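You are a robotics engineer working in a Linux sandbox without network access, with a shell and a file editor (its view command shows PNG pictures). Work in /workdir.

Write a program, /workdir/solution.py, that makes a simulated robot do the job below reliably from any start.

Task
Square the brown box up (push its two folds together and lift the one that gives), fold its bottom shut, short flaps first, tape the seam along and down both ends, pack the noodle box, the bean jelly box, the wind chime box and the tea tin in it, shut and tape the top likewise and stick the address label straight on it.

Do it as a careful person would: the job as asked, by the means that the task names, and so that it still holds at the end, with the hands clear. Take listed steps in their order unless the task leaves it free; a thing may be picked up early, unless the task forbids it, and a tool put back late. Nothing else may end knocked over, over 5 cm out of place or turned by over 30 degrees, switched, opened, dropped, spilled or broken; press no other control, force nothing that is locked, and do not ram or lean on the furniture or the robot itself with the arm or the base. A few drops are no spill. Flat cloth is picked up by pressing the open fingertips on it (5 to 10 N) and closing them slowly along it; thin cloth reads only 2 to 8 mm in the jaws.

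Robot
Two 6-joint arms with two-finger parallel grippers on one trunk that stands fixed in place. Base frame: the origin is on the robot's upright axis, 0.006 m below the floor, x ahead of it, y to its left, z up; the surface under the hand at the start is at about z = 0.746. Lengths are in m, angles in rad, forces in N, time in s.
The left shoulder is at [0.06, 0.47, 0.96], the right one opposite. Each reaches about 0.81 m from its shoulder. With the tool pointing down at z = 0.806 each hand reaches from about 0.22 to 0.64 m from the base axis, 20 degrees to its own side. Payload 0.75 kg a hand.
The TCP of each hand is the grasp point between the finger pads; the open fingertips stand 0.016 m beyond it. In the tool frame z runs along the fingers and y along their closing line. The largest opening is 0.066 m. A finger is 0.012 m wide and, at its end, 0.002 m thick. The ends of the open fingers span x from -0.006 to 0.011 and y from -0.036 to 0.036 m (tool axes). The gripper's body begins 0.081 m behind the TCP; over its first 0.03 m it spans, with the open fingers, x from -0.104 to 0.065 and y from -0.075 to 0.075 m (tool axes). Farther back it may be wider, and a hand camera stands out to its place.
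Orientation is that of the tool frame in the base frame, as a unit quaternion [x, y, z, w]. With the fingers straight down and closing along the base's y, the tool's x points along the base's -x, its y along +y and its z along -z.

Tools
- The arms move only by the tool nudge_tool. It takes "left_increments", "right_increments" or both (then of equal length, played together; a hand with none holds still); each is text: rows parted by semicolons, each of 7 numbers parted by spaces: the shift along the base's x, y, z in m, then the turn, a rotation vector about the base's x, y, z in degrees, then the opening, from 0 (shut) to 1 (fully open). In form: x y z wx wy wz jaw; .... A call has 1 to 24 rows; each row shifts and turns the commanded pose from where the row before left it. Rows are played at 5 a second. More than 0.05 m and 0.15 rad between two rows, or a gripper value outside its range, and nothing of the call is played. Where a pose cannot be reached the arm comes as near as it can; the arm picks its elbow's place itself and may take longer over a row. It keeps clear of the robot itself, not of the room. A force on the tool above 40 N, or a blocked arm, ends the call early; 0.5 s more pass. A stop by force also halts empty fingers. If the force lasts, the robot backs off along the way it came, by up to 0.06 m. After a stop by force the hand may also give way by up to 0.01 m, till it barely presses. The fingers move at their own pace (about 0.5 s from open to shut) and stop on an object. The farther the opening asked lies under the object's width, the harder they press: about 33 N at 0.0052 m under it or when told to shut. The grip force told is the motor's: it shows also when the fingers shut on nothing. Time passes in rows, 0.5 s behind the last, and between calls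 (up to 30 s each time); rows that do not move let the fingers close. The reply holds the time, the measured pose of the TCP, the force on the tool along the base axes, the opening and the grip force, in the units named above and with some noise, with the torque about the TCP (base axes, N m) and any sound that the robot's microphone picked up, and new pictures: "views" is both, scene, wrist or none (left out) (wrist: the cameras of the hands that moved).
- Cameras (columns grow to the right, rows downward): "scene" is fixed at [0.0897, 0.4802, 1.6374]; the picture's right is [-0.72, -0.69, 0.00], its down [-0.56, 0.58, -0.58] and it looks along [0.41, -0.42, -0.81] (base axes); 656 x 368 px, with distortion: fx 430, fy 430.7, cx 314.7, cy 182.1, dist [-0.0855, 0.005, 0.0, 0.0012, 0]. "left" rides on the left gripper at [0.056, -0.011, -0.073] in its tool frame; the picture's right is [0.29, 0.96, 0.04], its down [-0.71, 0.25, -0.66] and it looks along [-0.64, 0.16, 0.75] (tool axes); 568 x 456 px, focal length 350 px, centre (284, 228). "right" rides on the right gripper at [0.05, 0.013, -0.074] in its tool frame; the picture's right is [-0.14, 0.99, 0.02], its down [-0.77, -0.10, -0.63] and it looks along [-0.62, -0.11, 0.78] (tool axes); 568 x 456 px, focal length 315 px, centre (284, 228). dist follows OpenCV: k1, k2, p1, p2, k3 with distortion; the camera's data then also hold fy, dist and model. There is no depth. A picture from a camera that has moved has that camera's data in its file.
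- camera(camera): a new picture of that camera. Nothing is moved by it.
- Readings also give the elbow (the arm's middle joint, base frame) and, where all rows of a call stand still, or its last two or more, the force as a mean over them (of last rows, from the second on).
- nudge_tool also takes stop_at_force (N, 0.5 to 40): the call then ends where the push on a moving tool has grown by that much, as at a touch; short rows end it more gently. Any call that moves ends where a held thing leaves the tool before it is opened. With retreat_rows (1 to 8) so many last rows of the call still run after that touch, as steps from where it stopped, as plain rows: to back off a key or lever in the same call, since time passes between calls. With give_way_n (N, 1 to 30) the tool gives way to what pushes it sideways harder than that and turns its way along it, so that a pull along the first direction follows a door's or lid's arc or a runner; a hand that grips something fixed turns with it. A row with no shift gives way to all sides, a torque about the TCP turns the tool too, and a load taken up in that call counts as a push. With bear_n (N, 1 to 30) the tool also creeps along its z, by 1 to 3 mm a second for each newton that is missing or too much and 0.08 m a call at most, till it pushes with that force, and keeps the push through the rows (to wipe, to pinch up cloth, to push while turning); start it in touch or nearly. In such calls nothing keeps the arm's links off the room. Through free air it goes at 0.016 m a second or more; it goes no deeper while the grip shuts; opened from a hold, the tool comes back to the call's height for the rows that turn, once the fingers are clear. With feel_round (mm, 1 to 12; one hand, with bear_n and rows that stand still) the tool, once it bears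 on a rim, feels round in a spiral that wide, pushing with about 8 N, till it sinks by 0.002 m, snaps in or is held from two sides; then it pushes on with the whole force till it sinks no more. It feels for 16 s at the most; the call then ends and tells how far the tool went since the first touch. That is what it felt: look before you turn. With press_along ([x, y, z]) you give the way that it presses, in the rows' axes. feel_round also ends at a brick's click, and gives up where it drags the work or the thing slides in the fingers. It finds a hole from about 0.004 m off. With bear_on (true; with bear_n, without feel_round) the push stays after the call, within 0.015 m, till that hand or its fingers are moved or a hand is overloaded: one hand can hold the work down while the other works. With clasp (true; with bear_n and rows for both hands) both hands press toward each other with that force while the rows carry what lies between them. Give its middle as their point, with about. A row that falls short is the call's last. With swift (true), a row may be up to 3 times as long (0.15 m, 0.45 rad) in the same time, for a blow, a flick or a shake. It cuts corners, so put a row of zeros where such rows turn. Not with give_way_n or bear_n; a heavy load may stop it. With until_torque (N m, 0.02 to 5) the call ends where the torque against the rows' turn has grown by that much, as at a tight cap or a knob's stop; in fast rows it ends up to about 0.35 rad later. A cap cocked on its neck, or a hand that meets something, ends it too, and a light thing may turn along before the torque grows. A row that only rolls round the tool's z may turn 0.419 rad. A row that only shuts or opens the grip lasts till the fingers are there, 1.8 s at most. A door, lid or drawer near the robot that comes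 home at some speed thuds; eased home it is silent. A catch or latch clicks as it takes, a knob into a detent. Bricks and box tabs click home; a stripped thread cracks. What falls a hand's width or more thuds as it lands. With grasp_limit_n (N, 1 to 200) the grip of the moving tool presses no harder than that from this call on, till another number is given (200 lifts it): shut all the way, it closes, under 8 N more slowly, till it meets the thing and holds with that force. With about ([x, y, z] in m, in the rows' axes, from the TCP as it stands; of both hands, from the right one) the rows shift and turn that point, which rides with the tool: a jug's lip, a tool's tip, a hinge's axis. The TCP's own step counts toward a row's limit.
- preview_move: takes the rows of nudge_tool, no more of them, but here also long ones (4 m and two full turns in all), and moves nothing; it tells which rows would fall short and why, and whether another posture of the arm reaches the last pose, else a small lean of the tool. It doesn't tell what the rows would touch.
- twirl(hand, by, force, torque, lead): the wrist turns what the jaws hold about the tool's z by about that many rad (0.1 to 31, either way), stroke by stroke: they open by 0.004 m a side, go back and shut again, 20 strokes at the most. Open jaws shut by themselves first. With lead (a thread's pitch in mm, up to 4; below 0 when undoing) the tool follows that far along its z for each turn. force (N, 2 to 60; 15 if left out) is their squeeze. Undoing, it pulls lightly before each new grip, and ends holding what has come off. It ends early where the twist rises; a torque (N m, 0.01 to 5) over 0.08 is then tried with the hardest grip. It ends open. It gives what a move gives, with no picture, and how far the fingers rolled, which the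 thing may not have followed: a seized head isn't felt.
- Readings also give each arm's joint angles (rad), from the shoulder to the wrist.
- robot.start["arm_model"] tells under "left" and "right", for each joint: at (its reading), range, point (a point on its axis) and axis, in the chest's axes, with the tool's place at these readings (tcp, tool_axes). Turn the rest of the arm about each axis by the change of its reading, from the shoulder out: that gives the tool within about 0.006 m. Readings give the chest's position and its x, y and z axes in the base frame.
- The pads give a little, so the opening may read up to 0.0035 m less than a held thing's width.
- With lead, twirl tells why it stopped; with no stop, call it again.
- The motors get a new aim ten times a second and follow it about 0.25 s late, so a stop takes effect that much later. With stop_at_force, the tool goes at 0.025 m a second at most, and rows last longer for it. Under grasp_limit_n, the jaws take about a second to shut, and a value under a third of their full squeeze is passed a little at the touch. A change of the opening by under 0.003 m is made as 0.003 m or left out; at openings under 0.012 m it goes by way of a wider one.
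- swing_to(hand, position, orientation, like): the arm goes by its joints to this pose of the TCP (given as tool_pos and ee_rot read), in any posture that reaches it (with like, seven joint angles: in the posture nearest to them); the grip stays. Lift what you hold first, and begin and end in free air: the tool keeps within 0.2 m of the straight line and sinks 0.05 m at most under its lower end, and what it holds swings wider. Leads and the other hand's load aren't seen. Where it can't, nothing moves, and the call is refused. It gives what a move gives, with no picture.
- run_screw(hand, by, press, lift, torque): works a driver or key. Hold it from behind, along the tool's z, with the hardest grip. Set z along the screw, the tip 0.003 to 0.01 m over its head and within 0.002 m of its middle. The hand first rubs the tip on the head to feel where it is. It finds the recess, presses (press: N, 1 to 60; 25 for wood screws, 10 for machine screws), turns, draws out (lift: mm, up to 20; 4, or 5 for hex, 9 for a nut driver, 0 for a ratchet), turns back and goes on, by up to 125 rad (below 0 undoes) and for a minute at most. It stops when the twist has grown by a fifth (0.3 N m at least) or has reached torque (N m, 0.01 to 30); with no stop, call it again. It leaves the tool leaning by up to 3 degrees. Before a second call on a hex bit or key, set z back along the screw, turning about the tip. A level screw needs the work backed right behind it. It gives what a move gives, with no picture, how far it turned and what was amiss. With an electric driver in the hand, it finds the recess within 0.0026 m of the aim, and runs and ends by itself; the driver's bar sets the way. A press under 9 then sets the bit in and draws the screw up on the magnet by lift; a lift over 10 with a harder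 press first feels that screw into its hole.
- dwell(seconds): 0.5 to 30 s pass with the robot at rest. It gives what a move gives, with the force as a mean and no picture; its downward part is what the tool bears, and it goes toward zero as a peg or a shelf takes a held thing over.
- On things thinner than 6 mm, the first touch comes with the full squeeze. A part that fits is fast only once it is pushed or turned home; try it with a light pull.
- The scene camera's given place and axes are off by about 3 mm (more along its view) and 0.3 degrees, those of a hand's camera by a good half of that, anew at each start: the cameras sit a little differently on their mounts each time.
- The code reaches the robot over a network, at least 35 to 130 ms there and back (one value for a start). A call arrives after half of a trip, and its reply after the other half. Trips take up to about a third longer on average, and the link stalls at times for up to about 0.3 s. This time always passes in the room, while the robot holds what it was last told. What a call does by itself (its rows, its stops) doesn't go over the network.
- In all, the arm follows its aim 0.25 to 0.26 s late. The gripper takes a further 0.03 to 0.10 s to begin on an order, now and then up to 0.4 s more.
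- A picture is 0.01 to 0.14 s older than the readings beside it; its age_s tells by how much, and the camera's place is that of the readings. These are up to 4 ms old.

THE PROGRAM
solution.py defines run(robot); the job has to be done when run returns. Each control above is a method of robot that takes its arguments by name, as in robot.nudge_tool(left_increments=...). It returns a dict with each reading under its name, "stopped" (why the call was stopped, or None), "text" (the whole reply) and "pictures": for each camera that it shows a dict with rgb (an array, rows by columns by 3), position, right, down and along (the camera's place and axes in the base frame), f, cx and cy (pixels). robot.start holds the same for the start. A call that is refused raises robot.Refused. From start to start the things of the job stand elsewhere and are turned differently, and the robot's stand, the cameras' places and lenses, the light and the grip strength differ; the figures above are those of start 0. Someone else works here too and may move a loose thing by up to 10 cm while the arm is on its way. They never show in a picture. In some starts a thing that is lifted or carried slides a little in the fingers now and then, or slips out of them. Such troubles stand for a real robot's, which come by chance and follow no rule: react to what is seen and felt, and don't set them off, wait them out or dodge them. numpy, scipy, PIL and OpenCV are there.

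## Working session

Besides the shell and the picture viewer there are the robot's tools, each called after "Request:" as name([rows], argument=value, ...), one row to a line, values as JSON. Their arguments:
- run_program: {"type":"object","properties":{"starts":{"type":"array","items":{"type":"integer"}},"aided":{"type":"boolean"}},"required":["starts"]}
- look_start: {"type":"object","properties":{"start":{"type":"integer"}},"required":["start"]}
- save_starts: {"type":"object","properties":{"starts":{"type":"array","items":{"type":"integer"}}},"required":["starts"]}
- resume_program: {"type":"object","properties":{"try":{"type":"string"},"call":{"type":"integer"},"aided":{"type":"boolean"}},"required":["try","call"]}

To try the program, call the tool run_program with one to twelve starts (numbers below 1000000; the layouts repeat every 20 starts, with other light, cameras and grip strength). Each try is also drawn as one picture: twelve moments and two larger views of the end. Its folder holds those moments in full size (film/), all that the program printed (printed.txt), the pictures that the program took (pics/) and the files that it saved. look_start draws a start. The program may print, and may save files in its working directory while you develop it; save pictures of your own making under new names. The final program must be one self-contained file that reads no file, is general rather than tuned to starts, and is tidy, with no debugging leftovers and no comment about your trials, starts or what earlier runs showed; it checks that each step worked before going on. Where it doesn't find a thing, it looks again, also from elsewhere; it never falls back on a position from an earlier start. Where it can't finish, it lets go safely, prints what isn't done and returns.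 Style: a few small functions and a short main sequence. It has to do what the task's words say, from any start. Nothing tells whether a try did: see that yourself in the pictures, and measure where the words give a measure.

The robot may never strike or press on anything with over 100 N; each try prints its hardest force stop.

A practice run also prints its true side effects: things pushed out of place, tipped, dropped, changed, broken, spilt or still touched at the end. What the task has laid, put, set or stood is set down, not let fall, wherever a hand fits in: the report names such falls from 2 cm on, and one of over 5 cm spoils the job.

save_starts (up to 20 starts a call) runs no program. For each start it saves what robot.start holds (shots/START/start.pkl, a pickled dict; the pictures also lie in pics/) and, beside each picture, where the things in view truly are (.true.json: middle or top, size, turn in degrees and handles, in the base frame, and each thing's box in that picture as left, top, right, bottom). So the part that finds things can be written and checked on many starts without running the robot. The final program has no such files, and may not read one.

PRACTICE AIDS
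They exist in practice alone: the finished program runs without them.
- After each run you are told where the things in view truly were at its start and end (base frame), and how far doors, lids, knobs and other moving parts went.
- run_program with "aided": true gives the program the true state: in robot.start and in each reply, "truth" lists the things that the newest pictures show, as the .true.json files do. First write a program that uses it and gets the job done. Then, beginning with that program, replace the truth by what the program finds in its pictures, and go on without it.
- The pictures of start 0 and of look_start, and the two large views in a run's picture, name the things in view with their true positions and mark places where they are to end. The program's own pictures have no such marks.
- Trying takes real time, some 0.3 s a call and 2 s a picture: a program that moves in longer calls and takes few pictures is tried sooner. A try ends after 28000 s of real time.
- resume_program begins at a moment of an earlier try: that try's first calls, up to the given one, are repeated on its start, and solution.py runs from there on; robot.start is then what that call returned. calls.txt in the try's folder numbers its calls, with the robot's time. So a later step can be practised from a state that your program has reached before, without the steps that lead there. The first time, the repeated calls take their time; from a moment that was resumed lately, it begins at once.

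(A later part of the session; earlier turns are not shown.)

```bash
cd /workdir && cat src/c_view.py src/d_things.py
```

```text
# ---------------------------------------------------------------- pictures

MAP_CELL = 0.004
MAP = np.stack(np.meshgrid(np.arange(0.1, 0.9, MAP_CELL), np.arange(-0.75, 0.75, MAP_CELL), [0]), -1)[:, :, 0]


def camera_pose(picture):
    axes = np.column_stack([picture["right"], picture["down"], picture["along"]])
    return pose(picture["position"], Rotation.from_matrix(axes).as_matrix())


def ramp(values, zero, one):
    return np.clip((values - zero) / (one - zero), 0, 1)


def sample(image, pixels):
    """The image's values at a grid of pixels, NaN outside it."""
    grid = np.clip(pixels, -9, 9999).astype(np.float32)
    return cv2.remap(np.float32(image), grid[..., 0], grid[..., 1], cv2.INTER_LINEAR, borderValue=(np.nan,) * 3)


class View:
    """A picture with its camera and with the arms' readings at that moment."""

    def __init__(self, picture, arms, arm=None):
        self.raw = np.asarray(picture["rgb"])
        self.f = vec(picture["f"], picture.get("fy", picture["f"]))
        self.c = vec(picture["cx"], picture["cy"]) - 0.5
        self.dist = np.array(picture.get("dist", np.zeros(5)), float)
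        self.told, self.arm = camera_pose(picture), arm
        self.states = {other: (other.reading, other.width, other.cargo) for other in arms}
        self.white = np.ones(3)
        self.correct(BASE)

    def correct(self, scene_error):
        """Put the camera where it truly is."""
        if self.arm:
            reading = self.states[self.arm][0]
            self.T = self.arm.fk(reading + self.arm.offset) @ inv(self.arm.fk(reading)) @ self.told @ self.arm.mount_error
        else:
            self.T = self.told @ scene_error

    def project(self, points):
        v = (points - self.T[:3, 3]) @ self.T[:3, :3]
        depth = np.maximum(v[..., 2], 1e-3)
        x, y = v[..., 0] / depth, v[..., 1] / depth
        k1, k2, p1, p2, k3 = self.dist
        r2 = np.minimum(x * x + y * y, 2.0)
        gain = 1 + r2 * (k1 + r2 * (k2 + r2 * k3))
        return np.stack([x * gain + 2 * p1 * x * y + p2 * (r2 + 2 * x * x),
                         y * gain + p1 * (r2 + 2 * y * y) + 2 * p2 * x * y], -1) * self.f + self.c

    def cover(self, bodies):
        """The pixels that convex bodies, each given by its corners, take up."""
        mask = np.zeros(self.raw.shape[:2], np.uint8)
        for corners in bodies:
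            if apply(inv(self.T), corners)[:, 2].min() > -0.02:
                hull = cv2.convexHull(np.int32(np.clip(self.project(corners), -3e4, 3e4) * 8))
                cv2.fillConvexPoly(mask, hull, 1, shift=3)
        return mask

    def hidden(self, blocks=(), cargo=True):
        """The pixels that show the robot or one of the blocks."""
        bodies = [block.corners for block in blocks]
        for arm, (reading, width, held) in self.states.items():
            q = reading + arm.offset
            parts = finger_parts(width) + PALM * (arm is not self.arm) + [block.corners for block in held] * cargo
            bodies += [apply(arm.fk(q), part) for part in parts]
            bodies += [limb.corners for limb in arm.limbs(q) if arm is not self.arm]
        return cv2.dilate(self.cover(bodies), np.ones((7, 7) if self.arm else (3, 3))) > 0

    def table_grey(self, height):
        """Colours of the grey pixels in the middle of the table, each scaled to a mean of 1."""
        grid = MAP[70:290:2, 50:140:2] + height * Z
        colours = sample(np.where(self.hidden()[..., None], np.nan, self.raw), self.project(grid)).reshape(-1, 3)
        high, low = colours.max(1), colours.min(1)
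        colours = colours[(high < 248) & (low > 55) & (high < 1.45 * low)]
        return colours / colours.mean(1, keepdims=True)

    @cached_property
    def rgb(self):
        return np.float32(np.minimum(self.raw / self.white, 255 / self.white.max()))

    @cached_property
    def tint(self):
        """Hue (0 red, 60 yellow, 120 green, 240 blue) and strength of each pixel's colour."""
        r, g, b = cv2.split(np.log(cv2.GaussianBlur(self.rgb, (0, 0), 0.7) + 12))
        return cv2.cartToPolar(r - (g + b) / 2, (g - b) * 0.866, angleInDegrees=True)[::-1]

    @cached_property
    def lightness(self):
        """Each pixel's brightness against that of the picture's light parts."""
        grey = self.rgb.max(2)
        return grey / np.percentile(grey, 88)


def tinted(hue, spread, weakest, strongest=9.0):
    """A colour: a function that tells for each pixel of a view how like it is, from 0 to 1."""
    def likeness(view):
        hues, strength = view.tint
        return (ramp(np.abs(wrap(hues - hue)), spread + 8, spread) * ramp(strength, 0.55 * weakest, weakest)
                * ramp(strength, 1.25 * strongest, strongest))
    return likeness


def dark(view):
    return ramp(view.lightness, 0.72, 0.58) * ramp(view.tint[1], 0.42, 0.3)


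def not_dark(view):
    return 1 - dark(view)


def white(view):
    return ramp(view.lightness, 0.72, 0.86) * ramp(view.tint[1], 0.2, 0.12)


def printed(view):
    """Dark strokes on a light ground."""
    ground = cv2.morphologyEx(view.lightness, cv2.MORPH_CLOSE, np.ones((17, 17)))
    ink = ramp(view.lightness / ground, 0.8, 0.55) * ramp(ground, 0.7, 0.85) * ramp(view.tint[1], 0.25, 0.15)
    return ramp(cv2.blur(ink, (7, 7)), 0, 0.4)


def either(*colours):
    return lambda view: np.max([colour(view) for colour in colours], axis=0)


def both(*colours):
    return lambda view: np.min([colour(view) for colour in colours], axis=0)


def filled(colour):
    """The colour's patches together with what is printed on them."""
    def likeness(view):
        patches = cv2.morphologyEx(np.uint8(colour(view) > 0.5), cv2.MORPH_CLOSE, np.ones((3, 3)))
        result = np.zeros(patches.shape, np.float32)
        for contour in cv2.findContours(patches, cv2.RETR_EXTERNAL, cv2.CHAIN_APPROX_SIMPLE)[0]:
            hull, (x, y, w, h) = cv2.convexHull(contour), cv2.boundingRect(contour)
            if patches[y:y + h, x:x + w].sum() > 0.22 * cv2.contourArea(hull):
                cv2.fillConvexPoly(result, hull, 1)
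        return result
    return likeness


def from_above(views, colour, hidden, height):
    """How much of the colour each view shows in each cell of the map, taken at that height; NaN where it is not seen."""
    return np.array([sample(np.where(mask, np.nan, colour(view)), view.project(MAP + height * Z))
                     for view, mask in zip(views, hidden)])


def search(views, marks, hidden, yaws, allowed=1):
    """The few places (x, y and yaw) where a thing is most likely to lie.

    The marks are (block, colour) pairs of the thing at the origin. Each should show its colour, and its surroundings not.
    """
    maps = []
    for block, colour in marks:
        seen = from_above(views, colour, hidden, block.T[2, 3])
        maps.append(np.float32((np.nansum(seen, 0) + 0.05) / (np.isfinite(seen).sum(0) + 0.3)) ** 2)
    peaks = []
    for yaw in yaws:
        score = allowed
        for (block, _), likeness in zip(marks, maps):
            outline = apply(turn(Z, yaw), block.corners)[:, :2] / MAP_CELL
            half = int(np.abs(outline).max()) + 8
            inside = np.zeros((2 * half + 1,) * 2, np.float32)
            cv2.fillConvexPoly(inside, cv2.convexHull(np.int32((outline + half) * 8)), 1, shift=3)
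            around = cv2.dilate(inside, np.ones((15, 15))) - cv2.dilate(inside, np.ones((7, 7)))
            contrast = cv2.filter2D(likeness, -1, inside / inside.sum() - 1.7 * around / around.sum())
            score = score * (np.maximum(contrast, 0) + 0.02)
        cell = np.unravel_index(score.argmax(), score.shape)
        peaks.append(vec(score[cell], *MAP[cell][:2], yaw))
    places = []
    for peak in sorted(peaks, key=lambda peak: -peak[0]):
        if all(np.abs((peak[1:] - place) / (0.03, 0.03, 14)).max() > 1 for place in places):
            places.append(peak[1:])
    return places[:5]


def outline_points(view, bodies, hidden, merged):
    """Points on the visible outline of convex bodies, as weights on their corners, and the outward directions there."""
    pixels = view.project(np.vstack(bodies))
    count = len(pixels)
    weights, normals, first = [np.zeros((0, count))], [np.zeros((0, 2))], 0
    for corners in bodies:
        hull = first + cv2.convexHull(np.float32(pixels[first:first + len(corners)]), returnPoints=False)[:, 0]
        first += len(corners)
        for i, j in zip(hull, np.roll(hull, -1)):
            edge = pixels[j] - pixels[i]
            if 1.5 < norm(edge) < 3000:
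                t = np.linspace(0, 1, 2 * int(norm(edge) / 7) + 3)[1::2]
                weights.append(np.zeros((len(t), count)))
                weights[-1][:, i], weights[-1][:, j] = 1 - t, t
                normals.append(np.tile(unit((edge[1], -edge[0])), (len(t), 1)))
    weights, normals = np.vstack(weights), np.vstack(normals)
    if len(weights):
        at = view.project(weights @ np.vstack(bodies))[None]
        keep = (sample(hidden, at)[0] == 0) & (sample(view.cover(bodies * merged), at + 2.5 * normals)[0] < 0.3)
        weights, normals = weights[keep], normals[keep]
    return weights, normals


def find_edges(view, likeness, pixels, normals, reach, merged):
    """How far out along each normal the colour ends; NaN where it is not seen to end."""
    steps = np.arange(-reach - 5.0, reach + 6.0)
    lines = pixels[:, None] + normals[:, None] * steps[:, None]
    beside = normals[:, None, ::-1] * (1.5, -1.5)
    like = sample(likeness, lines)
    rgb = np.mean([sample(view.rgb, lines + k * beside) for k in (-1, 0, 1)], axis=0)
    middle = np.arange(5, len(steps) - 5)
    inside, outside = (np.max([like[:, middle + side * k] for k in ks], axis=0) for side, ks in ((-1, (2, 3)), (1, (3,))))
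    slope = np.nan_to_num(np.linalg.norm(np.gradient(rgb, axis=1), axis=2))
    sharp = np.sqrt(slope[:, middle] / (slope[:, middle] + 12))
    score = np.nan_to_num(inside - merged * outside) * sharp * (1 - 0.15 * np.abs(steps[middle]) / reach)
    score *= (slope[:, middle] >= slope[:, middle - 1]) & (slope[:, middle] >= slope[:, middle + 1])
    rows, best = np.arange(len(pixels)), middle[score.argmax(1)]
    before, peak, after = (slope[rows, best + k] for k in (-1, 0, 1))
    fraction = np.clip((before - after) / (2 * (before + after - 2 * peak) - 1e-6), -0.5, 0.5)
    return np.where(score.max(1) > 0.22, steps[best] + fraction, np.nan)


Fit = namedtuple("Fit", "values seen agreed share")


def fit(views, blocks_of, guess, doubt, colour, hidden, reaches=(16, 10, 5, 3, 2), merged=True):
    """Adjust the values until the outline of blocks_of(values) lies on the colour's edges in the views.

    doubt tells how far off each guess may be. Unless they are merged, each block has an outline of its own.
    The result also tells how many outline points each view shows, how many of them agree, and their share in all.
    """
    likeness = [np.where(mask, np.nan, colour(view)) for view, mask in zip(views, hidden)]

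    def bodies_at(change):
        return [block.corners for block in blocks_of(guess + change * doubt)]

    def misses(change):
        corners = np.vstack(bodies_at(change))
        return [np.sum((view.project(weights @ corners) - edge) * normals, axis=1) for view, weights, normals, edge in marks]

    def residuals(change):
        miss = np.nan_to_num(np.concatenate(misses(change))) / scale
        return np.r_[np.sign(miss) * np.sqrt(np.log1p(miss ** 2)) * 0.5, change]

    change = np.zeros(len(guess))
    for reach in reaches:
        bodies, marks, scale = bodies_at(change), [], max(reach / 4, 0.7)
        for view, like, mask in zip(views, likeness, hidden):
            weights, normals = outline_points(view, bodies, mask, merged)
            edge = view.project(weights @ np.vstack(bodies))
            if len(edge):
                edge += normals * find_edges(view, like, edge, normals, reach if view.arm else reach // 3 + 2, merged)[:, None]
            marks.append((view, weights, normals, edge))
        change = least_squares(residuals, change, max_nfev=6, ftol=1e-3).x
    seen, agreed = np.transpose([(len(miss), np.sum(np.abs(miss) < 2)) for miss in misses(change)])
    return Fit(guess + change * doubt, seen, agreed, agreed.sum() / (seen.sum() + 10))


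# ---------------------------------------------------------------- the things of the job

BROWN = tinted(36, 13, 0.26, 0.62)
CARD, FLAP = 0.004, 0.0813
SHORT, LONG = [0, 2], [1, 3]  # the walls, counted round the box from the one on its +x side
HALF = (0.115, 0.08, 0.115, 0.08)  # from the box's middle to the inside of each wall
HINGE = (0.0465, 0.0505, 0.0465, 0.0505)  # from the middle of each wall to its flaps


class Carton:
    """The brown box. Its x runs along the seams and its z toward the end that is being worked on."""

    def __init__(self, T, corner=2.0, upper=(0, 0, 0, 0), lower=(0, 0, 0, 0)):
        self.T, self.corner = T, corner  # the corner angle is 90 when the box is square
        self.upper, self.lower = vec(*upper), vec(*lower)  # how far each flap is folded inward

    def wall(self, k):
        """The frame in the middle of a wall's inner face, with x outward."""
        if k in SHORT:
            return self.T @ turn(Z, 90 * k) @ level(HALF[k], 0, 0, self.corner - 90)
        return self.T @ turn(Z, 90 * k) @ shift(HALF[k] * sin(self.corner), -HALF[k] * cos(self.corner), 0)

    def walls(self):
        return [span(self.wall(k), (0, -HALF[k - 1], -HINGE[k]), (CARD, HALF[k - 1], HINGE[k])) for k in range(4)]

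    def rim(self, k, end=1):
        return self.wall(k) @ shift(0, 0, end * HINGE[k])

    def hinge(self, k, end=1):
        """The frame in the middle of a flap's crease, with the flap along its z and x out of its outer face."""
        return self.rim(k, end) @ turn(Y, -self.upper[k] if end > 0 else self.lower[k])

    def flaps(self, end):
        return [span(self.hinge(k, end), (0, 0.0027 - HALF[k - 1], 0), (CARD, HALF[k - 1] - 0.0027, end * FLAP))
                for k in range(4)]

    def blocks(self):
        return self.walls() + self.flaps(1) + self.flaps(-1)

    def holds(self, thing):
        return bool(np.all(np.abs((inv(self.T) @ thing.T)[:2, 3]) < HALF[:2]))

    def at(self, T):
        return Carton(T, self.corner, self.upper, self.lower)

    def resting(self, height):
        """The same box, raised or lowered so that it rests on that height."""
        return self.at(shift(0, 0, height - min(block.corners[:, 2].min() for block in self.blocks())) @ self.T)


def lying_carton(x, y, table, yaw, corner):
    return Carton(level(x, y, table + CARD + HALF[1] * sin(corner), yaw) @ turn(X, 90), corner)


BLUE, WINE = tinted(217, 12, 0.3), tinted(-1, 16, 0.27, 0.62)
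CREAM = both(tinted(48, 16, 0.11, 0.3), lambda view: ramp(view.lightness, 0.4, 0.55))
GREEN, GOLD, MINT = tinted(103, 20, 0.2), tinted(52, 12, 0.25), tinted(145, 18, 0.15)
RED, ORANGE = tinted(2, 13, 0.62), tinted(35, 11, 0.75)


class Kind:
    """A loose thing. Its frame is on the table; the fingers close along its y."""

    size, yaws = vec(), range(0, 180, 5)
    spins, pitches = (0, 180), (0, 10, -10, 20, -20, 15, 25, 30, -30, 38, 45, 52, 60)  # how the hand may be turned and leant on it
    force, weight, merged = 12, 1.0, True

    def __init__(self, name, colour, **traits):
        self.__dict__.update(name=name, colour=colour, **traits)

    def bulk(self, size):
        """The room that it takes up."""
        return [Block(shift(0, 0, size[2] / 2), size, CUBE if len(self.yaws) > 1 else DRUM)]

    def body(self, size):
        """The parts whose outline, in its colour, tells exactly where it is."""
        return self.bulk(size)

    @cached_property
    def marks(self):
        """The parts, with their colours, that tell it from other things."""
        return [(self.bulk(self.size)[0], filled(self.colour))]

    def hold(self, size):
        """Where the fingertips take it."""
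        return vec(0, 0, size[2] - 0.018)

    def openings(self, size):
        return [min(size[1] + play, OPEN) for play in (0.015, 0.009)]


class Thing(namedtuple("Thing", "kind T size")):
    def blocks(self):
        return [block.moved(self.T) for block in self.kind.bulk(self.size)]

    def body(self):
        return [block.moved(self.T) for block in self.kind.body(self.size)]

    def moved(self, T):
        return self._replace(T=T @ self.T)

    def lying(self):
        return self._replace(T=level(*self.T[:3, 3], yaw_of(self.T)))


def patch(width, height, shape=CUBE):
    return Block(shift(0, 0, height), vec(width, width, 0), shape)


NOODLES = Kind("noodle box", BLUE, size=vec(0.17, 0.05, 0.032))
JELLY = Kind("bean jelly box", WINE, size=vec(0.125, 0.044, 0.03))
CHIME = Kind("wind chime box", either(CREAM, white), size=vec(0.055, 0.055, 0.054), spins=(0, 90, 180, 270),
             yaws=range(0, 90, 5), marks=[(patch(0.054, 0.02), filled(CREAM)), (patch(0.024, 0.054), printed)], merged=False,
             body=lambda size: [Block(shift(0, 0, size[2] / 2), size), Block(shift(0, 0, size[2]), size * (1, 1, 0))])
TIN = Kind("tea tin", either(GREEN, GOLD), size=vec(0.05, 0.05, 0.07), spins=range(0, 360, 30), yaws=(0,),
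           marks=[(patch(0.05, 0.015, DRUM), filled(GREEN)), (patch(0.05, 0.066, DRUM), filled(GOLD))])
GOODS = (NOODLES, JELLY, CHIME, TIN)

HANDLE = span(BASE, (-0.153, -0.028, 0.014), (-0.023, -0.006, 0.044))
ROLL = span(BASE, (-0.017, -0.045, 0.005), (0.091, 0.063, 0.054), DRUM)
HUB = span(BASE, (-0.001, -0.029, 0.054), (0.075, 0.047, 0.055), DRUM)
ROLLER = span(BASE, (0.1295, -0.0625, 0.003), (0.1535, -0.0385, 0.055), DRUM)
NOSE = span(BASE, (0.06, -0.055, 0.0), (0.14, -0.015, 0.055))
GUN = Kind("tape gun", either(RED, ORANGE), yaws=range(0, 360, 6), spins=(180, 175, 185, 170, 190), force=200, weight=4.7,
           marks=[(HUB, RED), (HANDLE, RED)], body=lambda size: [ROLL, HANDLE], openings=lambda size: [0.04],
           bulk=lambda size: [ROLL, ROLLER, NOSE, HANDLE], hold=lambda size: vec(-0.033, -0.017, 0.021))

SHEET = span(BASE, (-0.038, -0.057, 0.075), (0.038, 0.057, 0.0755))
HEADER = span(BASE, (-0.038, 0.037, 0.075), (0.038, 0.057, 0.075))
FEEDER = span(BASE, (-0.06, -0.033, 0), (0.06, 0.085, 0.075))
LABEL = Kind("address label", either(white, MINT), yaws=range(0, 360, 6), body=lambda size: [SHEET],
             marks=[(SHEET, either(white, MINT)), (HEADER, MINT), (FEEDER, filled(dark))], bulk=lambda size: [SHEET, FEEDER])
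```

```bash
cd /workdir && cat src/e_bench.py src/f_hands.py
```

```text
# ---------------------------------------------------------------- looking

CEILING = 0.085  # nothing loose stands higher on the table; the hands travel above it
DEPTH = 0.47  # of the part of the table that is worked on
SPOTS = {"left": [(0.43, 0.0), (0.35, 0.3), (0.58, 0.3), (0.42, 0.48)], "right": [(0.43, -0.06), (0.33, -0.33), (0.52, -0.42)]}


def slight(change):
    return pose(change[:3], rot(change[3:]))


class Bench(Motion):
    """The robot with what it knows of the table and of the things on it."""

    def __init__(self, robot):
        super().__init__(robot)
        self.table = shift(0.3, 0, 0.746)  # a pose on its front edge, with x inward
        self.clutter = np.zeros((1, 3))  # places where the table was not seen to be bare
        self.box, self.things = None, {}
        self.scene_camera = Block(camera_pose(robot.start["pictures"]["scene"]), vec(0.12, 0.06, 0.06))
        self.scene_error, self.greys = BASE, {}

    def room(self):
        """The robot's platform, the scene camera, the back of the table and the wall on its left."""
        return [span(BASE, (-0.4, -0.6, 0), (0.178, 0.6, 0.83)), self.scene_camera,
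                span(self.table, (DEPTH + 0.02, -1, 0), (1, 1, 0.3)), span(self.table, (-1, 0.61, 0), (1, 1, 1))]

    def top(self, height=0.0):
        return span(self.table, (0, -1, -0.3), (1, 1, height))

    def loose(self, but=None):
        return [block for kind, thing in self.things.items() if kind is not but for block in thing.blocks()]

    def carton(self):
        return self.box.blocks() if self.box else []

    def headroom(self, T):
        """How far a hand at T has to rise to be above all that is around it, with what it holds."""
        near = [block for block in self.carton() if block.gaps(T[None, :3, 3]) < 0.15]
        return max(max(block.corners[:, 2].max() for block in near + [self.top(CEILING)]) + 0.07 - T[2, 3], 0.04)

    def reach(self, arm, plan):
        """Bring the hand to the first pose of a plan."""
        if plan.cost > 2:
            raise Trouble(f"the {arm.name} hand has no room or no reach")
        arm.opening = arm.opening if arm.cargo else plan.opening
        self.travel(arm, plan.q, self.room() + self.carton() + [self.top(CEILING)])

    def snap(self, arm=None):
        """A picture by a hand's camera or by the scene camera."""
        name = arm.name if arm else "scene"
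        self.wait(0.5)
        view = View(self.robot.camera(camera=name)["pictures"][name], self.arms, arm)
        view.correct(self.scene_error)
        self.greys[name] = (self.greys.get(name, [np.ones((1, 3))]) + [view.table_grey(self.table[2, 3])])[:10]
        view.white = np.median(np.vstack(self.greys[name]), axis=0)
        return view

    def look(self, arm, target, side=0, elevation=55, distance=0.33, roll=0):
        """A picture of a point, taken about so far round from the arm's own direction and so steeply."""
        def way_of(opening, aside, steeper, farther):
            bearing = np.degrees(np.arctan2(*(target - arm.shoulder)[1::-1])) + (side + aside) * arm.sign
            gaze = (turn(Z, bearing) @ turn(Y, elevation + steeper))[:3, 0]
            eye = pointing(target - (distance + farther) * gaze, gaze, np.cross(Z, gaze)) @ turn(Z, roll * arm.sign)
            return [eye @ inv(pointing(arm.camera[:3, 3], (0.005, 0, 0.03) - arm.camera[:3, 3], Y))]

        other = self.other(arm)
        blocks = self.room() + self.carton() + [self.top(CEILING + 0.02)] + other.blocks(other.q)
        self.reach(arm, arm.choose(way_of, blocks, opening=[OPEN], aside=(0, 15, -15, 30, -30), steeper=(0, -8, 8, -16, 20, 32),
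                                   farther=(0, 0.04, 0.08)))
        return self.snap(arm)

    def scan(self):
        """Pictures of the whole table."""
        views = []
        for arm in self.free_arms():
            views += [self.look(arm, vec(*spot, self.table[2, 3]), 0, 62, 0.43) for spot in SPOTS[arm.name]]
            self.park(arm)
        return views + [self.snap()]

    def park(self, arm):
        self.reach(arm, Plan(0, PARKED, None, OPEN, None))

    def calibrate(self, views):
        """Find the flat box, and learn from pictures of it how far off the joints' readings and the cameras are."""
        flat = span(shift(0, 0, self.table[2, 3]), (-0.195, -0.13, 0), (0.195, 0.13, 0.01))
        x, y, yaw = search(views, [(flat, BROWN)], [view.hidden() for view in views], range(-180, 0, 4))[0]
        close = []
        for arm in self.arms:
            for side, elevation, roll in ((45, 55, -30), (0, 45, -90), (0, 52, 0), (-45, 55, 30), (0, 45, 90)):
                close.append(self.look(arm, vec(x, y, flat.T[2, 3]), side, elevation, 0.36, roll))
            self.park(arm)
        close.append(self.snap())

        def blocks_of(values):
            self.scene_error = slight(values[4:10])
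            for arm, errors in zip(self.arms, values[10:].reshape(2, 12)):
                arm.offset, arm.mount_error = errors[:6], slight(errors[6:])
            for view in close:
                view.correct(self.scene_error)
            return lying_carton(*values[:4], 2).blocks()

        per_arm = [0.025, 0.004, 0.004, 0.05, 0.03, 0.04, 0.0015, 0.0015, 0.0025, 0.003, 0.003, 0.003]
        doubt = vec(0.02, 0.02, 0.012, 5, 0.003, 0.003, 0.005, 0.005, 0.005, 0.005, *per_arm * 2)
        result = fit(close, blocks_of, vec(x, y, self.table[2, 3], yaw, *[0] * 30), doubt, BROWN,
                     [view.hidden() for view in close], (70, 40, 20, 8, 4, 2))
        blocks_of(result.values)
        for view in views:
            view.correct(self.scene_error)
        self.box, self.table = lying_carton(*result.values[:4], 2), shift(self.table[0, 3], 0, result.values[2])
        return result

    def find_edge(self, views):
        """Find the table's front edge, before which the floor shows dark."""
        seen = from_above(views, dark, [view.hidden() for view in views], self.table[2, 3])
        darkness = np.nansum(seen - 0.5, 0) / (np.isfinite(seen).sum(0) + 0.5) * (np.abs(MAP[..., 1]) < 0.42)
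        yaws, depths = np.arange(-15, 16), np.arange(0, 0.5, MAP_CELL)
        before = np.cumsum([np.histogram(MAP @ turn(Z, yaw)[:3, 0], depths, weights=darkness)[0] for yaw in yaws], axis=1)
        i, j = np.unravel_index(before.argmax(), before.shape)
        self.table = turn(Z, yaws[i]) @ shift(depths[j + 1], 0, self.table[2, 3])

    def locate(self, kind, views, near=None):
        """The likeliest place of a thing in the views, and the share of its outline that agrees with it."""
        inward = apply(inv(self.table), MAP)[..., 0]
        allowed = (0 < inward) & (inward < DEPTH)
        if near:
            allowed &= np.linalg.norm(MAP[..., :2] - near.T[:2, 3], axis=2) < 0.15
        marks = [(block.moved(shift(0, 0, self.table[2, 3])), colour) for block, colour in kind.marks]
        places = search(views, marks, [view.hidden() for view in views], kind.yaws, allowed)
        return max((self.refine(Thing(kind, level(x, y, self.table[2, 3], yaw), kind.size), views) for x, y, yaw in places),
                   key=lambda found: found[1])

    def refine(self, thing, views, size_doubt=0.05, reaches=(16, 10, 5, 3, 2)):
        def thing_of(values):
            return Thing(kind, level(*values[:2], thing.T[2, 3], values[2]), values[3:])

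        kind = thing.kind
        result = fit(views, lambda values: thing_of(values).body(),
                     vec(*thing.T[:2, 3], yaw_of(thing.T), *thing.size), vec(0.015, 0.015, 15, *kind.size * size_doubt),
                     kind.colour, [view.hidden() for view in views], reaches, kind.merged)
        return thing_of(result.values), result.share

    def find(self, kind):
        """Look closely at a thing: where it was, then from other sides, then wherever a scan shows it."""
        for sides in ((-25, 25), (50, 0), (-25, 25), (-50, 0)):
            old = self.things[kind]
            arm = self.nearest_arm(old.T)
            views = [self.look(arm, old.T[:3, 3] + 0.03 * Z, side, 58, 0.3) for side in sides]
            self.things[kind], share = self.locate(kind, views, old)
            if share > 0.62:
                return self.things[kind]
            self.things[kind] = self.locate(kind, self.scan())[0] if sides[0] > 0 else old
        raise Trouble(f"the {kind.name} is not to be found")

    def free_arms(self):
        return [arm for arm in self.arms if not (arm.busy or arm.cargo)]

    def nearest_arm(self, T):
        return min(self.free_arms(), key=lambda arm: norm(T[:3, 3] - arm.shoulder))

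    def find_box(self, corner=0.1, flaps=0.1):
        """Look at the box, which is about as expected, from both sides. The arguments tell how unsure its angles are."""
        def box_of(values):
            T = shift(*values[:2], 0) @ pose(old.T[:3, 3]) @ turn(Z, values[2]) @ pose(0, old.T[:3, :3])
            return Carton(T, old.corner + values[3], old.upper + values[4:8], old.lower + values[8:]).resting(self.table[2, 3])

        old, views = self.box, []
        for side, elevation in ((0, 45), (25, 35), (-25, 55)):
            views += [self.look(arm, old.T[:3, 3], side, elevation, 0.38) for arm in self.free_arms()] + [self.snap()]
            result = fit(views, lambda values: box_of(values).blocks(), np.zeros(12),
                         vec(0.02, 0.02, 8, corner, *[flaps] * 4, *[3] * 4), either(BROWN, ORANGE),
                         [view.hidden(self.loose()) for view in views], (40, 24, 12, 6, 3, 2))
            if result.share > 0.7:
                self.box = box_of(result.values)
                return self.box
        raise Trouble("the box is not as it should be")

    def survey(self):
        """Find the table and everything on it."""
        for arm in self.arms:
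            self.swing(arm, PARKED)
        for _ in range(3):
            views = self.scan()
            if self.calibrate(views).share > 0.7:
                break
        else:
            raise Trouble("the flat box is not to be found")
        self.find_edge(views)
        for kind in (*GOODS, GUN, LABEL):
            self.things[kind], share = self.locate(kind, views)
            if share < 0.5:
                self.find(kind)
        bare = from_above(views, lambda view: not_dark(view) * (view.tint[1] < 0.12), [view.hidden() for view in views], self.table[2, 3])
        cells = MAP[np.nan_to_num(bare).max(0) < 0.5] + self.table[2, 3] * Z
        self.clutter = cells[np.min([block.gaps(cells) for block in self.loose() + self.carton()], axis=0) > 0.04]


# ---------------------------------------------------------------- taking and putting things

ABOVE = CEILING + 0.03


def raised(T, height):
    return shift(0, 0, height) @ T


def hold_on(thing, spin):
    """The level frame at the place where the fingertips take a thing."""
    return thing.T @ shift(thing.kind.hold(thing.size)) @ turn(Z, spin)


def grasp(hold, pitch, roll=0):
    return tip_at(hold @ turn(X, roll), (0, 0, 0), (sin(pitch), 0, -cos(pitch)), Y)


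def over(arm, T, height):
    """The pose so high over T; near the end of its reach the hand leans back there."""
    tip = pose((T @ TIP)[:3, 3])
    lean = np.interp(norm(apply(raised(T, height), -HAND * Z) - arm.shoulder), (0.51, 0.58), (0, 16))
    return raised(tip @ turn(unit(np.cross(tip[:3, 3] - arm.shoulder, Z)), lean) @ inv(tip) @ T, height)


def take(bench, arm, kind, plan):
    """Check from close by that a thing is still there, and shut the fingers on it."""
    if not bench.other(arm).busy:
        bench.park(bench.other(arm))
    bench.reach(arm, plan)
    thing, (spin, pitch, roll) = bench.things[kind], (plan.choice.get(name, 0) for name in ("spin", "pitch", "roll"))
    bench.go(arm, raised(grasp(hold_on(thing, spin), pitch, roll), 0.045))
    bench.settle(arm)
    seen, share = bench.refine(thing, [bench.snap(arm)], 0.001, (30, 16, 8, 4, 3))
    if share < 0.4 or max(apart(seen.T, thing.T) / (0.012, 0.12)) > 1:
        raise Missed(f"the {kind.name} has moved")
    T = grasp(hold_on(seen, spin), pitch, roll)
    bench.go(arm, raised(T, 0.032), speed=0.05)
    bench.settle(arm)
    bench.go(arm, T, speed=0.04)
    bench.grip([arm], 0, kind.force)
    squarely = spin if kind is TIN else round(spin / 90) * 90
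    arm.carry(seen.moved(inv(grasp(hold_on(seen, squarely), pitch))))
    if abs(arm.width - np.ptp(arm.cargo[-1].corners[:, 1])) > 0.006:
        raise Missed(f"the fingers did not shut well on the {kind.name}")
    bench.things[kind] = seen


def check_hold(bench, arm):
    """See how a thing sits in the fingers, since it may have slid or sagged in them."""
    def held(values):
        return arm.held.moved(TIP @ slight(values) @ inv(TIP))

    view, kind = bench.snap(arm), arm.held.kind
    result = max((fit([view], lambda values: held(values).moved(arm.at).body(), vec(0, 0, 0, 0, sag, 0),
                      vec(0.006, 0.001, 0.003, 0.01, 0.1, 0.01), kind.colour, [view.cover([]) > 0], (40, 20, 10, 5, 3), kind.merged)
                  for sag in (0, -0.2, -0.45, 0.2)), key=lambda result: result.share)
    if result.share < 0.3:
        raise Missed(f"the {kind.name} does not sit well in the fingers")
    arm.carry(held(result.values))


def release(bench, arm, T, opening):
    """Let go of what the hand holds, which has come to rest with the tool at T."""
    bench.grip([arm], opening)
    bench.things[arm.held.kind] = arm.held.moved(T).lying()
    arm.carry()


def let_go(bench, arm):
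    """Open the hand and lift it clear."""
    arm.carry()
    if arm.lost:
        bench.swing(arm, arm.q)
    bench.grip([arm], min(arm.width + 0.012, OPEN))
    bench.go(arm, raised(arm.aim, bench.headroom(arm.aim)))


def again(bench, attempt, *arguments):
    """Make an attempt at handling a thing, and make it anew where the thing was missed."""
    for last in (False, False, False, True):
        try:
            return attempt(bench, *arguments)
        except Missed:
            if last:
                raise
            let_go(bench, min(bench.arms, key=lambda arm: (not arm.cargo, arm.at[2, 3])))


def way_to_move(bench, thing, moves):
    """The arm and the best plan for moving a thing. Each move is a function from its hold to where that may go."""
    def way_of(opening, spin, pitch, roll, move):
        here, there = grasp(hold_on(thing, spin), pitch, roll), grasp(move(hold_on(thing, spin)), pitch)
        return [over(arm, here, ABOVE), here, over(arm, there, bench.headroom(there)), raised(there, 0.04), there]

    kind, arm = thing.kind, bench.nearest_arm(thing.T)
    beside = [block for block in bench.loose(kind) if not bench.box.holds(block)]
    return arm, arm.choose(way_of, bench.room() + beside, bench.carton() + bench.loose() + [bench.top()], (2,),
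                           opening=kind.openings(thing.size), spin=kind.spins, pitch=kind.pitches, roll=(0, 12, -12), move=moves)


def transfer(bench, kind, arm, plan):
    take(bench, arm, kind, plan)
    bench.go(arm, raised(arm.aim, 0.035), plan.way[0], speed=0.05)
    bench.reach(arm, plan._replace(q=arm.effort(plan.way[2:])[1], cost=0))
    bench.go(arm, plan.way[3], speed=0.07)
    bench.settle(arm)
    bench.go(arm, raised(plan.way[4], -0.003), speed=0.03)
    release(bench, arm, plan.way[4], min(plan.opening, arm.width + 0.012))
    bench.go(arm, plan.way[3], plan.way[2], speed=0.07)


def obstacles(bench, kind):
    """What a thing that is set down on the table has to keep away from."""
    return bench.loose(kind) + bench.carton() + bench.room() + [span(bench.table, (-1, -1, -1), (-0.01, 1, 1))]


def set_aside(bench, kind, points):
    """Move a thing to the nearest free place that is out of the way of a hand that is to pass through the points."""
    thing, others = bench.find(kind), obstacles(bench, kind)
    own = np.vstack([block.skin for block in thing.blocks()])
    avoided = np.vstack([points[points[:, 2] < own[:, 2].max() + 0.01], bench.clutter])
    steps = [vec(cos(bearing), sin(bearing), 0) * length for bearing in range(0, 360, 15) for length in np.arange(0.02, 0.25, 0.015)]
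    steps.sort(key=lambda step: norm(step) - 20 * min(clearance(avoided - step, thing.blocks()) + 0.01,
                                                      clearance(own + step, others), 0.022))
    transfer(bench, kind, *way_to_move(bench, thing, [shift(step).dot for step in steps[:3]]))


def bring_to_hand(bench, kind, reserved):
    """Move a thing that lies awkwardly to where there is room round it and it points to the arm."""
    def drawback(T):
        room = Block(T @ shift(0, 0, 0.085), vec(thing.size[0], 0.1, 0.17))
        gap = min(clearance(room.skin, others, 0.05), clearance(bench.clutter, [room], 0.05) + 0.04)
        return 0.1 * abs(norm(T[:2, 3] - shoulder) - 0.4) - gap

    thing = bench.find(kind)
    shoulder, others = bench.nearest_arm(thing.T).shoulder[:2], obstacles(bench, kind) + reserved
    places = [level(*shoulder, bench.table[2, 3], -np.sign(shoulder[1]) * bearing) @ level(out, 0, 0, yaw)
              for bearing in range(0, 50, 4) for out in np.arange(0.3, 0.48, 0.025) for yaw in (0, -30, 30)]
    moves = [lambda hold, T=T: T @ shift(thing.kind.hold(thing.size)) for T in sorted(places, key=drawback)[:4]]
    transfer(bench, thing.kind, *way_to_move(bench, thing, moves))


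def prepare(bench, hands, stages, **ranges):
    """Bring the hands to the first of some stages; hands[arm](arm, *stage, **choice) is the pose of each at a stage.

    For each hand the choice from the ranges is made that suits all stages best, and things that are in the way even
    so are first set aside. The result is a function that takes the hands on through stages, in step.
    """
    def best(arm, blocks):
        return arm.choose(lambda opening, **choice: [hands[arm](arm, *stage, **choice) for stage in stages],
                          bench.room() + blocks, [bench.top()], **ranges)

    def advance(further, speed=0.07):
        bench.move({arm: [hands[arm](arm, *stage, **choices[arm]) for stage in further] for arm in hands}, speed)

    for arm in hands:
        if best(arm, bench.loose()).cost > 0.6:
            plan = best(arm, bench.things[LABEL].blocks())
            points = np.vstack([arm.hand_points(T, plan.opening) for T in plan.way])
            for kind, thing in bench.things.items():
                if kind is not LABEL and clearance(points, thing.blocks()) < 0.006:
                    again(bench, set_aside, kind, points)
    choices = {}
    for arm in hands:
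        plan = best(arm, bench.loose())
        bench.reach(arm, plan)
        choices[arm] = {name: value for name, value in plan.choice.items() if name != "opening"}
    return advance
```

```bash
cd /workdir && cat src/g_box.py
```

```text
# ---------------------------------------------------------------- squaring, turning and folding the box

END, SIDE, TOP = HALF[0] + CARD, HALF[1] + CARD, HINGE[1] + CARD  # the outside of the shut box, from its middle
ACROSS = -90  # the yaw at which each hand has one end of the box before it
ASTRIDE = 0.046  # the opening of a hand that holds both long flaps down
KEPT = 0.55  # the share of a bend that a crease keeps
ASLANT = -37  # the yaw at which the right hand can go all along the seam


def left_fold(bench):
    """The frame on the table under the left fold of the lying box, with x toward the right fold."""
    x, y, _ = apply(bench.box.wall(3), (0, -HALF[0], 0))
    return level(x, y, bench.table[2, 3], yaw_of(bench.box.T))


def to_right_fold(corner):
    return 2 * vec(HALF[0] + HALF[1] * cos(corner), 0, HALF[1] * sin(corner))


def find_tube(bench, ground, corner):
    """Find the box that should lie with its left fold on that frame, and tell its corner angle."""
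    x, y, _ = apply(ground, to_right_fold(corner) / 2)
    bench.box = lying_carton(x, y, ground[2, 3], yaw_of(ground), corner)
    return bench.find_box(corner=15).corner


def push_folds(bench, aim_up):
    """Push the folds together and lift the right one. It lies a little off the table and is met aim_up above its underside."""
    def on_fold(arm, corner, force, out=0, up=0, *, along, first_lean, back):
        lean = np.interp(corner, (flat + 8, flat + 15, 85), (first_lean, 35, 30 - 15 * arm.sign))
        up += np.interp(corner, (flat, flat + 8), (aim_up, 0.012) if arm.sign > 0 else (0, 0.01))
        point = to_right_fold(corner) * (arm.sign > 0) + (arm.sign * (out - 0.001), along, up)
        tool = tip_at(slid(corner) @ shift(point) @ turn(X, back), (0, 0, 0), (-arm.sign * sin(lean), 0, -cos(lean)), -arm.sign * Y)
        return arm.pressing(tool @ shift(0.005, 0, 0), -force * arm.sign * ground[:3, :3] @ unit(to_right_fold(corner)))

    def slid(corner):
        return ground @ shift(drift * (cos(flat) - cos(corner)))

    ground, flat = left_fold(bench), max(bench.box.corner, 2)
    drift = vec(0.145, work_spot(bench)[0] - bench.box.T[0, 3], 0)
    approach = [(flat, 0, 0.011, ABOVE), (flat, 0, 0.011, 0.032)]
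    squeeze = [(flat, 0, 0.011), (flat, 6), (flat + 8, 7), (flat + 15, 8), (flat + 17, 15)]
    lift = [(corner, max(11 - corner / 8, 3)) for corner in np.linspace(flat + 24, 80, 9)]
    leave = [(80, 0, 0.02, 0.005), (80, 0, 0.04, 0.04), (80, 0, 0.04, ABOVE)]
    advance = prepare(bench, dict.fromkeys(bench.arms, on_fold), approach + squeeze + lift + leave, opening=[0.04, 0],
                      along=(0, -0.015, 0.015), first_lean=(15, 8, 0), back=(0, 15, 30, 45))
    advance(approach)
    advance(squeeze, 0.03)
    advance(lift, 0.05)
    bench.wait(8)
    advance(leave, 0.04)
    return find_tube(bench, slid(80), 48)


def overbend(bench, farthest):
    """Take the right fold between the fingertips and bring it well past square, since the card springs back."""
    def as_stop(arm, corner, out, force, away, back):
        foot = ground @ shift(-0.005 - out / 3, 0, 0.004) @ turn(X, back)
        return tip_at(foot, (0, 0, 0), (1, 0, -1.05), -Z) @ shift(0, 0, -out - away)

    def on_fold(arm, corner, out, force, away, back):
        slope = max(corner / 2, 20)
        point = to_right_fold(corner) + CARD * Z + (out - inset * cos(slope) + CARD * sin(slope)) * vec(cos(slope), 0, sin(slope))
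        tool = tip_at(ground, point, (-cos(slope), 0, -sin(slope)), arm.sign * Z)
        return arm.pressing(tool, ground[:3, :3] @ vec(-0.4, 0, -1) * force)

    def width(corner):
        return 2 * (inset * sin(corner / 2) + CARD * cos(corner / 2))

    ground, first, inset = left_fold(bench), bench.box.corner, 0.026
    approach = [(first, 0.06, 0, 0.14), (first, 0.02, 0, 0), (first, 0, 0, 0)]
    bend = [(corner, 0, np.interp(corner, (60, 85), (2, 7)), 0) for corner in np.linspace(first, 88, 5)]
    bend += [(corner, 0, 7, 0.19) for corner in np.linspace(88, farthest, 5)]
    unbend = [(corner, 0, 2, 0.19) for corner in np.linspace(farthest, 90, 5)] + [(90, 0.05, 0, 0.14)]
    advance = prepare(bench, {bench.left: as_stop, bench.right: on_fold}, approach + bend + unbend, opening=[0], back=(0, 12, 24))
    bench.grip([bench.right], width(first) + 0.012)
    advance(approach, 0.05)
    for stage in bend:
        bench.right.opening = width(stage[0])
        advance([stage], 0.06)
    bench.wait(10)
    advance(unbend, 0.05)
    return find_tube(bench, ground, 90)


def square_up(bench):
    for aim_up in (0.001, -0.001, 0.003, -0.003, 0.002):
        if push_folds(bench, aim_up) > 28:
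            break
    farthest = 130
    for _ in range(4):
        lack = 90 - overbend(bench, farthest)
        if lack < 3:
            return
        farthest += min(lack * 1.2, 12)
    raise Trouble("the box does not come square")


def work_spot(bench):
    """The place nearest to the robot where the box can be turned round on the table."""
    def drawback(spot):
        return norm(spot - wanted) + 4 * (0.165 - clearance(vec(*spot, bench.table[2, 3] + 0.02)[None], bench.loose(), 0.165))

    wanted = vec(max(0.44, bench.table[0, 3] + 0.135), -0.025)
    return min((wanted + (x, y) for x in np.arange(0, 0.04, 0.01) for y in np.arange(-0.06, 0.06, 0.01)), key=drawback)


def on_work_spot(bench, yaw):
    return bench.box.at(level(*work_spot(bench), 0, yaw)).resting(bench.table[2, 3])


def under_way(bench, last, lift):
    """The box on its way to being like the given one."""
    box = bench.box
    return [Carton(blend(box.T, last.T, t), box.corner, box.upper + t * (last.upper - box.upper),
                   box.lower).resting(bench.table[2, 3] + lift) for t in np.linspace(0, 1, 8)]


def roll_box(bench, last):
    """Lift the box by its ends and roll its near side up. The fingertips hold only while they stand square to the card."""
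    def on_end(arm, carton, gap, up, slant):
        point = arm.sign * (END + 0.001 + gap) * X + upward * (0, 0.035, 0.036 - 0.028 * sin(slant))
        back = upward * (0, sin(slant), cos(slant))
        tool = tip_at(carton.T, point, -arm.sign * X - 0.09 * back, np.cross(arm.sign * X, back))
        return raised(tool, up) if gap else arm.pressing(tool, -9 * arm.sign * carton.T[:3, 0])

    first = bench.box
    upward = np.round(first.T[2, :3] + last.T[2, :3])
    stages = [(first, 0.03, 0.07), (first, 0.018, 0), *[(first, 0, 0)] * 3, *((box, 0, 0) for box in under_way(bench, last, 0.024)),
              (last, 0, 0), (last, 0, 0), (last, 0.012, 0), (last, 0.025, 0.09)]
    prepare(bench, dict.fromkeys(bench.arms, on_end), stages, opening=[0.056], slant=(0, 25, 50, 75))(stages)
    bench.box = last
    bench.find_box(corner=3, flaps=3)


def take_by_flaps(bench, flaps, last, lift=0.0):
    """Pinch a flap with each hand named, and bring the box and these flaps to where they are in the given box."""
    def on_edge(arm, box, out, lean, along, spin):
        point = (CARD / 2, along, FLAP - 0.022 + out)
        return tip_at(box.hinge(flaps[arm]), point, (0, -arm.sign * sin(lean), -cos(lean)), spin * X)

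    first = bench.box
    rested = Carton(last.T, last.corner, first.upper + KEPT * (last.upper - first.upper), last.lower)
    carry = [(box, 0) for box in under_way(bench, last, lift) + [last]]
    advance = prepare(bench, dict.fromkeys(flaps, on_edge), [(first, 0.045)] + carry + [(rested, 0.045)], opening=[0.04],
                      lean=(40, 50, 30, 60), along=(0, 0.03, -0.03), spin=(1, -1))
    advance([(first, 0)], 0.04)
    bench.grip(flaps, 0)
    advance(carry, 0.06)
    bench.wait(6)
    advance([(rested, 0)], 0.06)
    bench.grip(flaps, 0.03)
    advance([(rested, 0.045)], 0.05)
    bench.box = rested
    bench.find_box(corner=2, flaps=6)


def swivel(bench, last):
    """Turn the shut box on the table, with the open fingers astride two opposite corners."""
    def on_corner(arm, box, gap, up, lean, back):
        corner = box.T @ level(arm.sign * END, -arm.sign * SIDE, TOP - 0.026 + up, 45 + 90 * arm.sign)
        return tip_at(corner @ shift(0.027 - gap, 0, 0) @ turn(X, -arm.sign * back), (0, 0, 0), (sin(lean), 0, -cos(lean)), Y)

    first = bench.box
    stages = [(first, 0.02, 0.07), (first, 0.014, 0), *((box, 0, 0) for box in under_way(bench, last, 0)), (last, 0.014, 0), (last, 0.02, 0.07)]
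    prepare(bench, dict.fromkeys(bench.arms, on_corner), stages, opening=[OPEN], lean=(25, 35), back=(0, 12, 24))(stages)
    bench.box = last
    bench.find_box()


def flip(bench):
    """Turn the box over onto its shut end."""
    x, y = work_spot(bench)
    swivel(bench, on_work_spot(bench, ACROSS + 5))
    roll_box(bench, bench.box.at(level(x + 0.04, y, 0, ACROSS) @ turn(X, -90)).resting(bench.table[2, 3]))
    bench.box = Carton(bench.box.T @ turn(X, 180), 90, lower=bench.box.upper)
    upright = on_work_spot(bench, ACROSS)
    upright.upper[SHORT] = -70
    take_by_flaps(bench, {bench.left: 2, bench.right: 0}, upright, 0.015)
    take_by_flaps(bench, {bench.right: 3}, on_work_spot(bench, ASLANT))


def flap_point(angle, face, depth, off):
    """Where the fingertips are when they push a flap in to that angle, in the frame of the rim under it.

    They lie so deep behind the flap's edge: along the flap, or along their own face where that leans farther in.
    """
    lean = max(angle, face)
    return (FLAP * vec(-sin(angle), 0, cos(angle)) - depth * vec(-sin(lean), 0, cos(lean))
            + (CARD + off) * vec(cos(lean), 0, sin(lean)))


def on_flap(arm, tool, wall, angle, force):
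    """The aim for a hand that is to hold a flap at that angle against its spring."""
    return arm.pressing(tool, -force * wall[:3, :3] @ vec(cos(angle), 0, sin(angle)))


def from_behind(wall, arm, angle, off, aside=0.0):
    """The pose of a hand that stands behind a flap, pushes it in with both fingers and meanwhile slides aside."""
    lean = np.interp(angle, (-40, 0, 30, 130, 160), (20, 38, 38, 25, 18))
    point = flap_point(angle, 20 - lean, np.interp(angle, (90, 150), (0.024, 0.036)), off + 0.002)
    tool = tip_at(wall, point + aside * ramp(angle, 18, 62) * Y, (-sin(lean), 0, -cos(lean)), -Y)
    return on_flap(arm, tool, wall, angle, 0 if off else 4)


def from_beside(wall, arm, angle, off, lean=33, more_lean=0, spin=1, roll=32, last_roll=0, width=ASTRIDE, along=(0.012, 0.012)):
    """The pose of a hand that leans along a flap, has it between the fingers and draws it in with the hinder one."""
    roll = np.interp(angle, (-40, 0, 55, 90), (last_roll, roll, roll, last_roll))
    lean += more_lean * ramp(angle, 70, 90)
    finger = wall @ shift(flap_point(angle, -roll, 0.023, off + 0.002) + np.interp(angle, (40, 80), along) * Y) @ turn(Y, roll)
    tool = tip_at(finger, (-width / 2, 0, 0), (0, -sin(lean), -cos(lean)), spin * np.sign(lean) * X)
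    return on_flap(arm, tool, wall, angle, 0 if off else 6)


def sweep(first, last, off=0.0):
    return [(angle, off) for angle in np.linspace(first, last, int(abs(last - first) / 12) + 2)]


def fold_short_flaps(bench):
    """Bend the short flaps of the empty box so far in that they stay level."""
    for overbend in (148, 153, 158):
        hands = {bench.left: partial(from_behind, bench.box.rim(2)), bench.right: partial(from_behind, bench.box.rim(0))}
        advance = prepare(bench, hands, [(-5, 0.03)] + sweep(-5, overbend), opening=[OPEN])
        advance(sweep(-5, overbend))
        bench.wait(9)
        advance(sweep(overbend, 60, 0.001) + [(50, 0.04)])
        bench.box.upper[SHORT] = 90
        if bench.find_box(corner=3, flaps=8).upper[SHORT].min() > 75:
            return
    raise Trouble("the short flaps do not stay down")


def on_long_flaps(bench):
    return {bench.left: partial(from_beside, bench.box.rim(1), more_lean=12),
            bench.right: partial(from_behind, bench.box.rim(3), aside=0.055)}


def fold_long_flaps(bench):
    """Fold both long flaps together, and leave the left hand astride the seam."""
    hands = on_long_flaps(bench)
    advance = prepare(bench, hands, [(0, 0.012)] + sweep(-8, 90), opening=[ASTRIDE])
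    advance(sweep(-8, 90))
    hold_seam(bench)


def hold_seam(bench):
    """Let the left hand, which has come to stand astride the seam, take over both long flaps."""
    hold_down(bench, on_long_flaps(bench)[bench.left](bench.left, 90, 1e-6))
    bench.box.upper[:] = 90
    bench.go(bench.right, raised(bench.right.aim @ shift(0, 0, -0.04), 0.02))
    bench.find_box(corner=2, flaps=3)


def hold_down(bench, T):
    """Bear on the shut flaps with the left hand, which should meet them at T."""
    arm = bench.left
    bench.go(arm, arm.pressing(T, -13 * Z), speed=0.04)
    arm.busy = True
    print("hold", (inv(bench.box.T) @ arm.at @ TIP - inv(bench.box.T) @ T @ TIP)[:3, 3])
    if abs((arm.at @ TIP - T @ TIP)[2, 3]) > 0.009:
        raise Trouble("the flaps do not lie level")


def spread_flaps(bench):
    """Bend the long flaps outward, to make room for the hands."""
    hands = {arm: partial(from_beside, bench.box.rim(k) @ level(CARD, 0, 0, 180), along=(0, 0)) for arm, k in zip(bench.arms, LONG)}
    advance = prepare(bench, hands, [(0, 0.012)] + sweep(-8, 90), opening=[ASTRIDE], lean=(-25, -15, -35), roll=(-10, -20, 0))
    advance(sweep(-8, 90))
    bench.wait(8)
    advance(sweep(90, 35, 0.001))
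    bench.box.upper[LONG] = -90 * KEPT
    if bench.find_box(flaps=8).upper.max() > -20:
        raise Trouble("the flaps do not stay open")


def places_in_box(bench, thing):
    """The flat boxes go one on the other at the near side, and the small things beside them.

    A thing comes down on one edge, a little tilted, which gives the hand more room or more reach.
    """
    def move(hold, half_turn):
        return bench.box.T @ shift(x, y, floor + thing.size[1] / 2 * sin(abs(tilt))) @ turn(Z, yaw) @ turn(X, -tilt) \
            @ turn(Z, half_turn) @ shift(thing.kind.hold(thing.size))

    side = bench.nearest_arm(thing.T).sign
    x, y, yaw, tilt = {NOODLES: (0.004, -0.025, 0, 12), JELLY: (0.004, -0.025, 0, 8), CHIME: (side * 0.033, 0.04, 90, 3 - 3 * side),
                       TIN: (side * 0.052, 0.04, 90, 3 - 3 * side)}[thing.kind]
    floor = -HINGE[0] + (bench.things[NOODLES].size[2] if thing.kind is JELLY else 0)
    return [partial(move, half_turn=half_turn) for half_turn in (0, 180)]


def lay_out_goods(bench):
    """While the box is still flat, move the goods that could hardly be got at once it stands open."""
    flat, opened = bench.box, Carton(level(*work_spot(bench), bench.table[2, 3] + TOP, ASLANT), 90, (-38, -50) * 2, (90,) * 4)
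    for kind in GOODS:
        bench.box = opened
        _, plan = way_to_move(bench, bench.things[kind], places_in_box(bench, bench.things[kind]))
        bench.box = flat
        if plan.cost > 1.3:
            again(bench, bring_to_hand, kind, opened.blocks())


def pack(bench, kind):
    for last in (False, True):
        thing = bench.find(kind)
        arm, plan = way_to_move(bench, thing, places_in_box(bench, thing))
        if plan.cost < 1.6 or last:
            break
        bring_to_hand(bench, kind, [])
    transfer(bench, kind, arm, plan)
    view = bench.look(arm, bench.things[kind].T[:3, 3], 0, 62, 0.33)
    bench.things[kind], share = bench.refine(bench.things[kind], [view], 0.001)
    if not bench.find_box(flaps=3).holds(bench.things[kind]) or share < 0.25:
        raise Missed(f"the {kind.name} is not seen in the box")


def span_short_flaps(bench):
    """Fold the short flaps of the full box, and leave the left hand spanning the gap between them."""
    box, left, right = bench.box, bench.left, bench.right
    hands = {left: partial(from_beside, box.rim(2), lean=-20, spin=-1, last_roll=18, width=OPEN, along=(-0.012, -0.045)),
             right: partial(from_beside, box.rim(0), lean=-30, roll=10, last_roll=5, width=0.04, along=(0.012, -0.008))}
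    first = box.upper[SHORT].mean()
    advance = prepare(bench, hands, [(first, 0.02)] + sweep(first - 8, 99), opening=[OPEN])
    bench.grip([right], 0.04)
    advance(sweep(first - 8, 99))
    bench.wait(5)
    spanning = shift(0.041 * box.T[:3, 0]) @ hands[left](left, 99, 1e-6)
    bench.go(left, left.pressing(spanning, -3 * Z), left.pressing(raised(spanning, -0.012), -9 * Z), speed=0.04)
    left.busy, box.upper[SHORT] = True, 90
    bench.go(right, raised(right.aim @ shift(0, 0, -0.05), 0.03), speed=0.06)


def shut_top(bench):
    """Fold the short flaps, then one long flap after the other; one hand always holds the box down."""
    box, left, right = bench.box, bench.left, bench.right
    span_short_flaps(bench)
    for arm, k in ((right, 3), (left, 1)):
        stages = sweep(box.upper[k] - 8, 90)
        prepare(bench, {arm: on_long_flaps(bench)[arm]}, [(box.upper[k], 0.015)] + stages, opening=[ASTRIDE])(stages)
        box.upper[k] = 90
        if arm is right:
            bench.go(right, right.pressing(right.aim, -9 * Z), speed=0.04)
            bench.go(left, raised(left.aim, 0.04), raised(left.aim, 0.05) @ shift(0, 0, -0.05), speed=0.06)
    hold_seam(bench)
```

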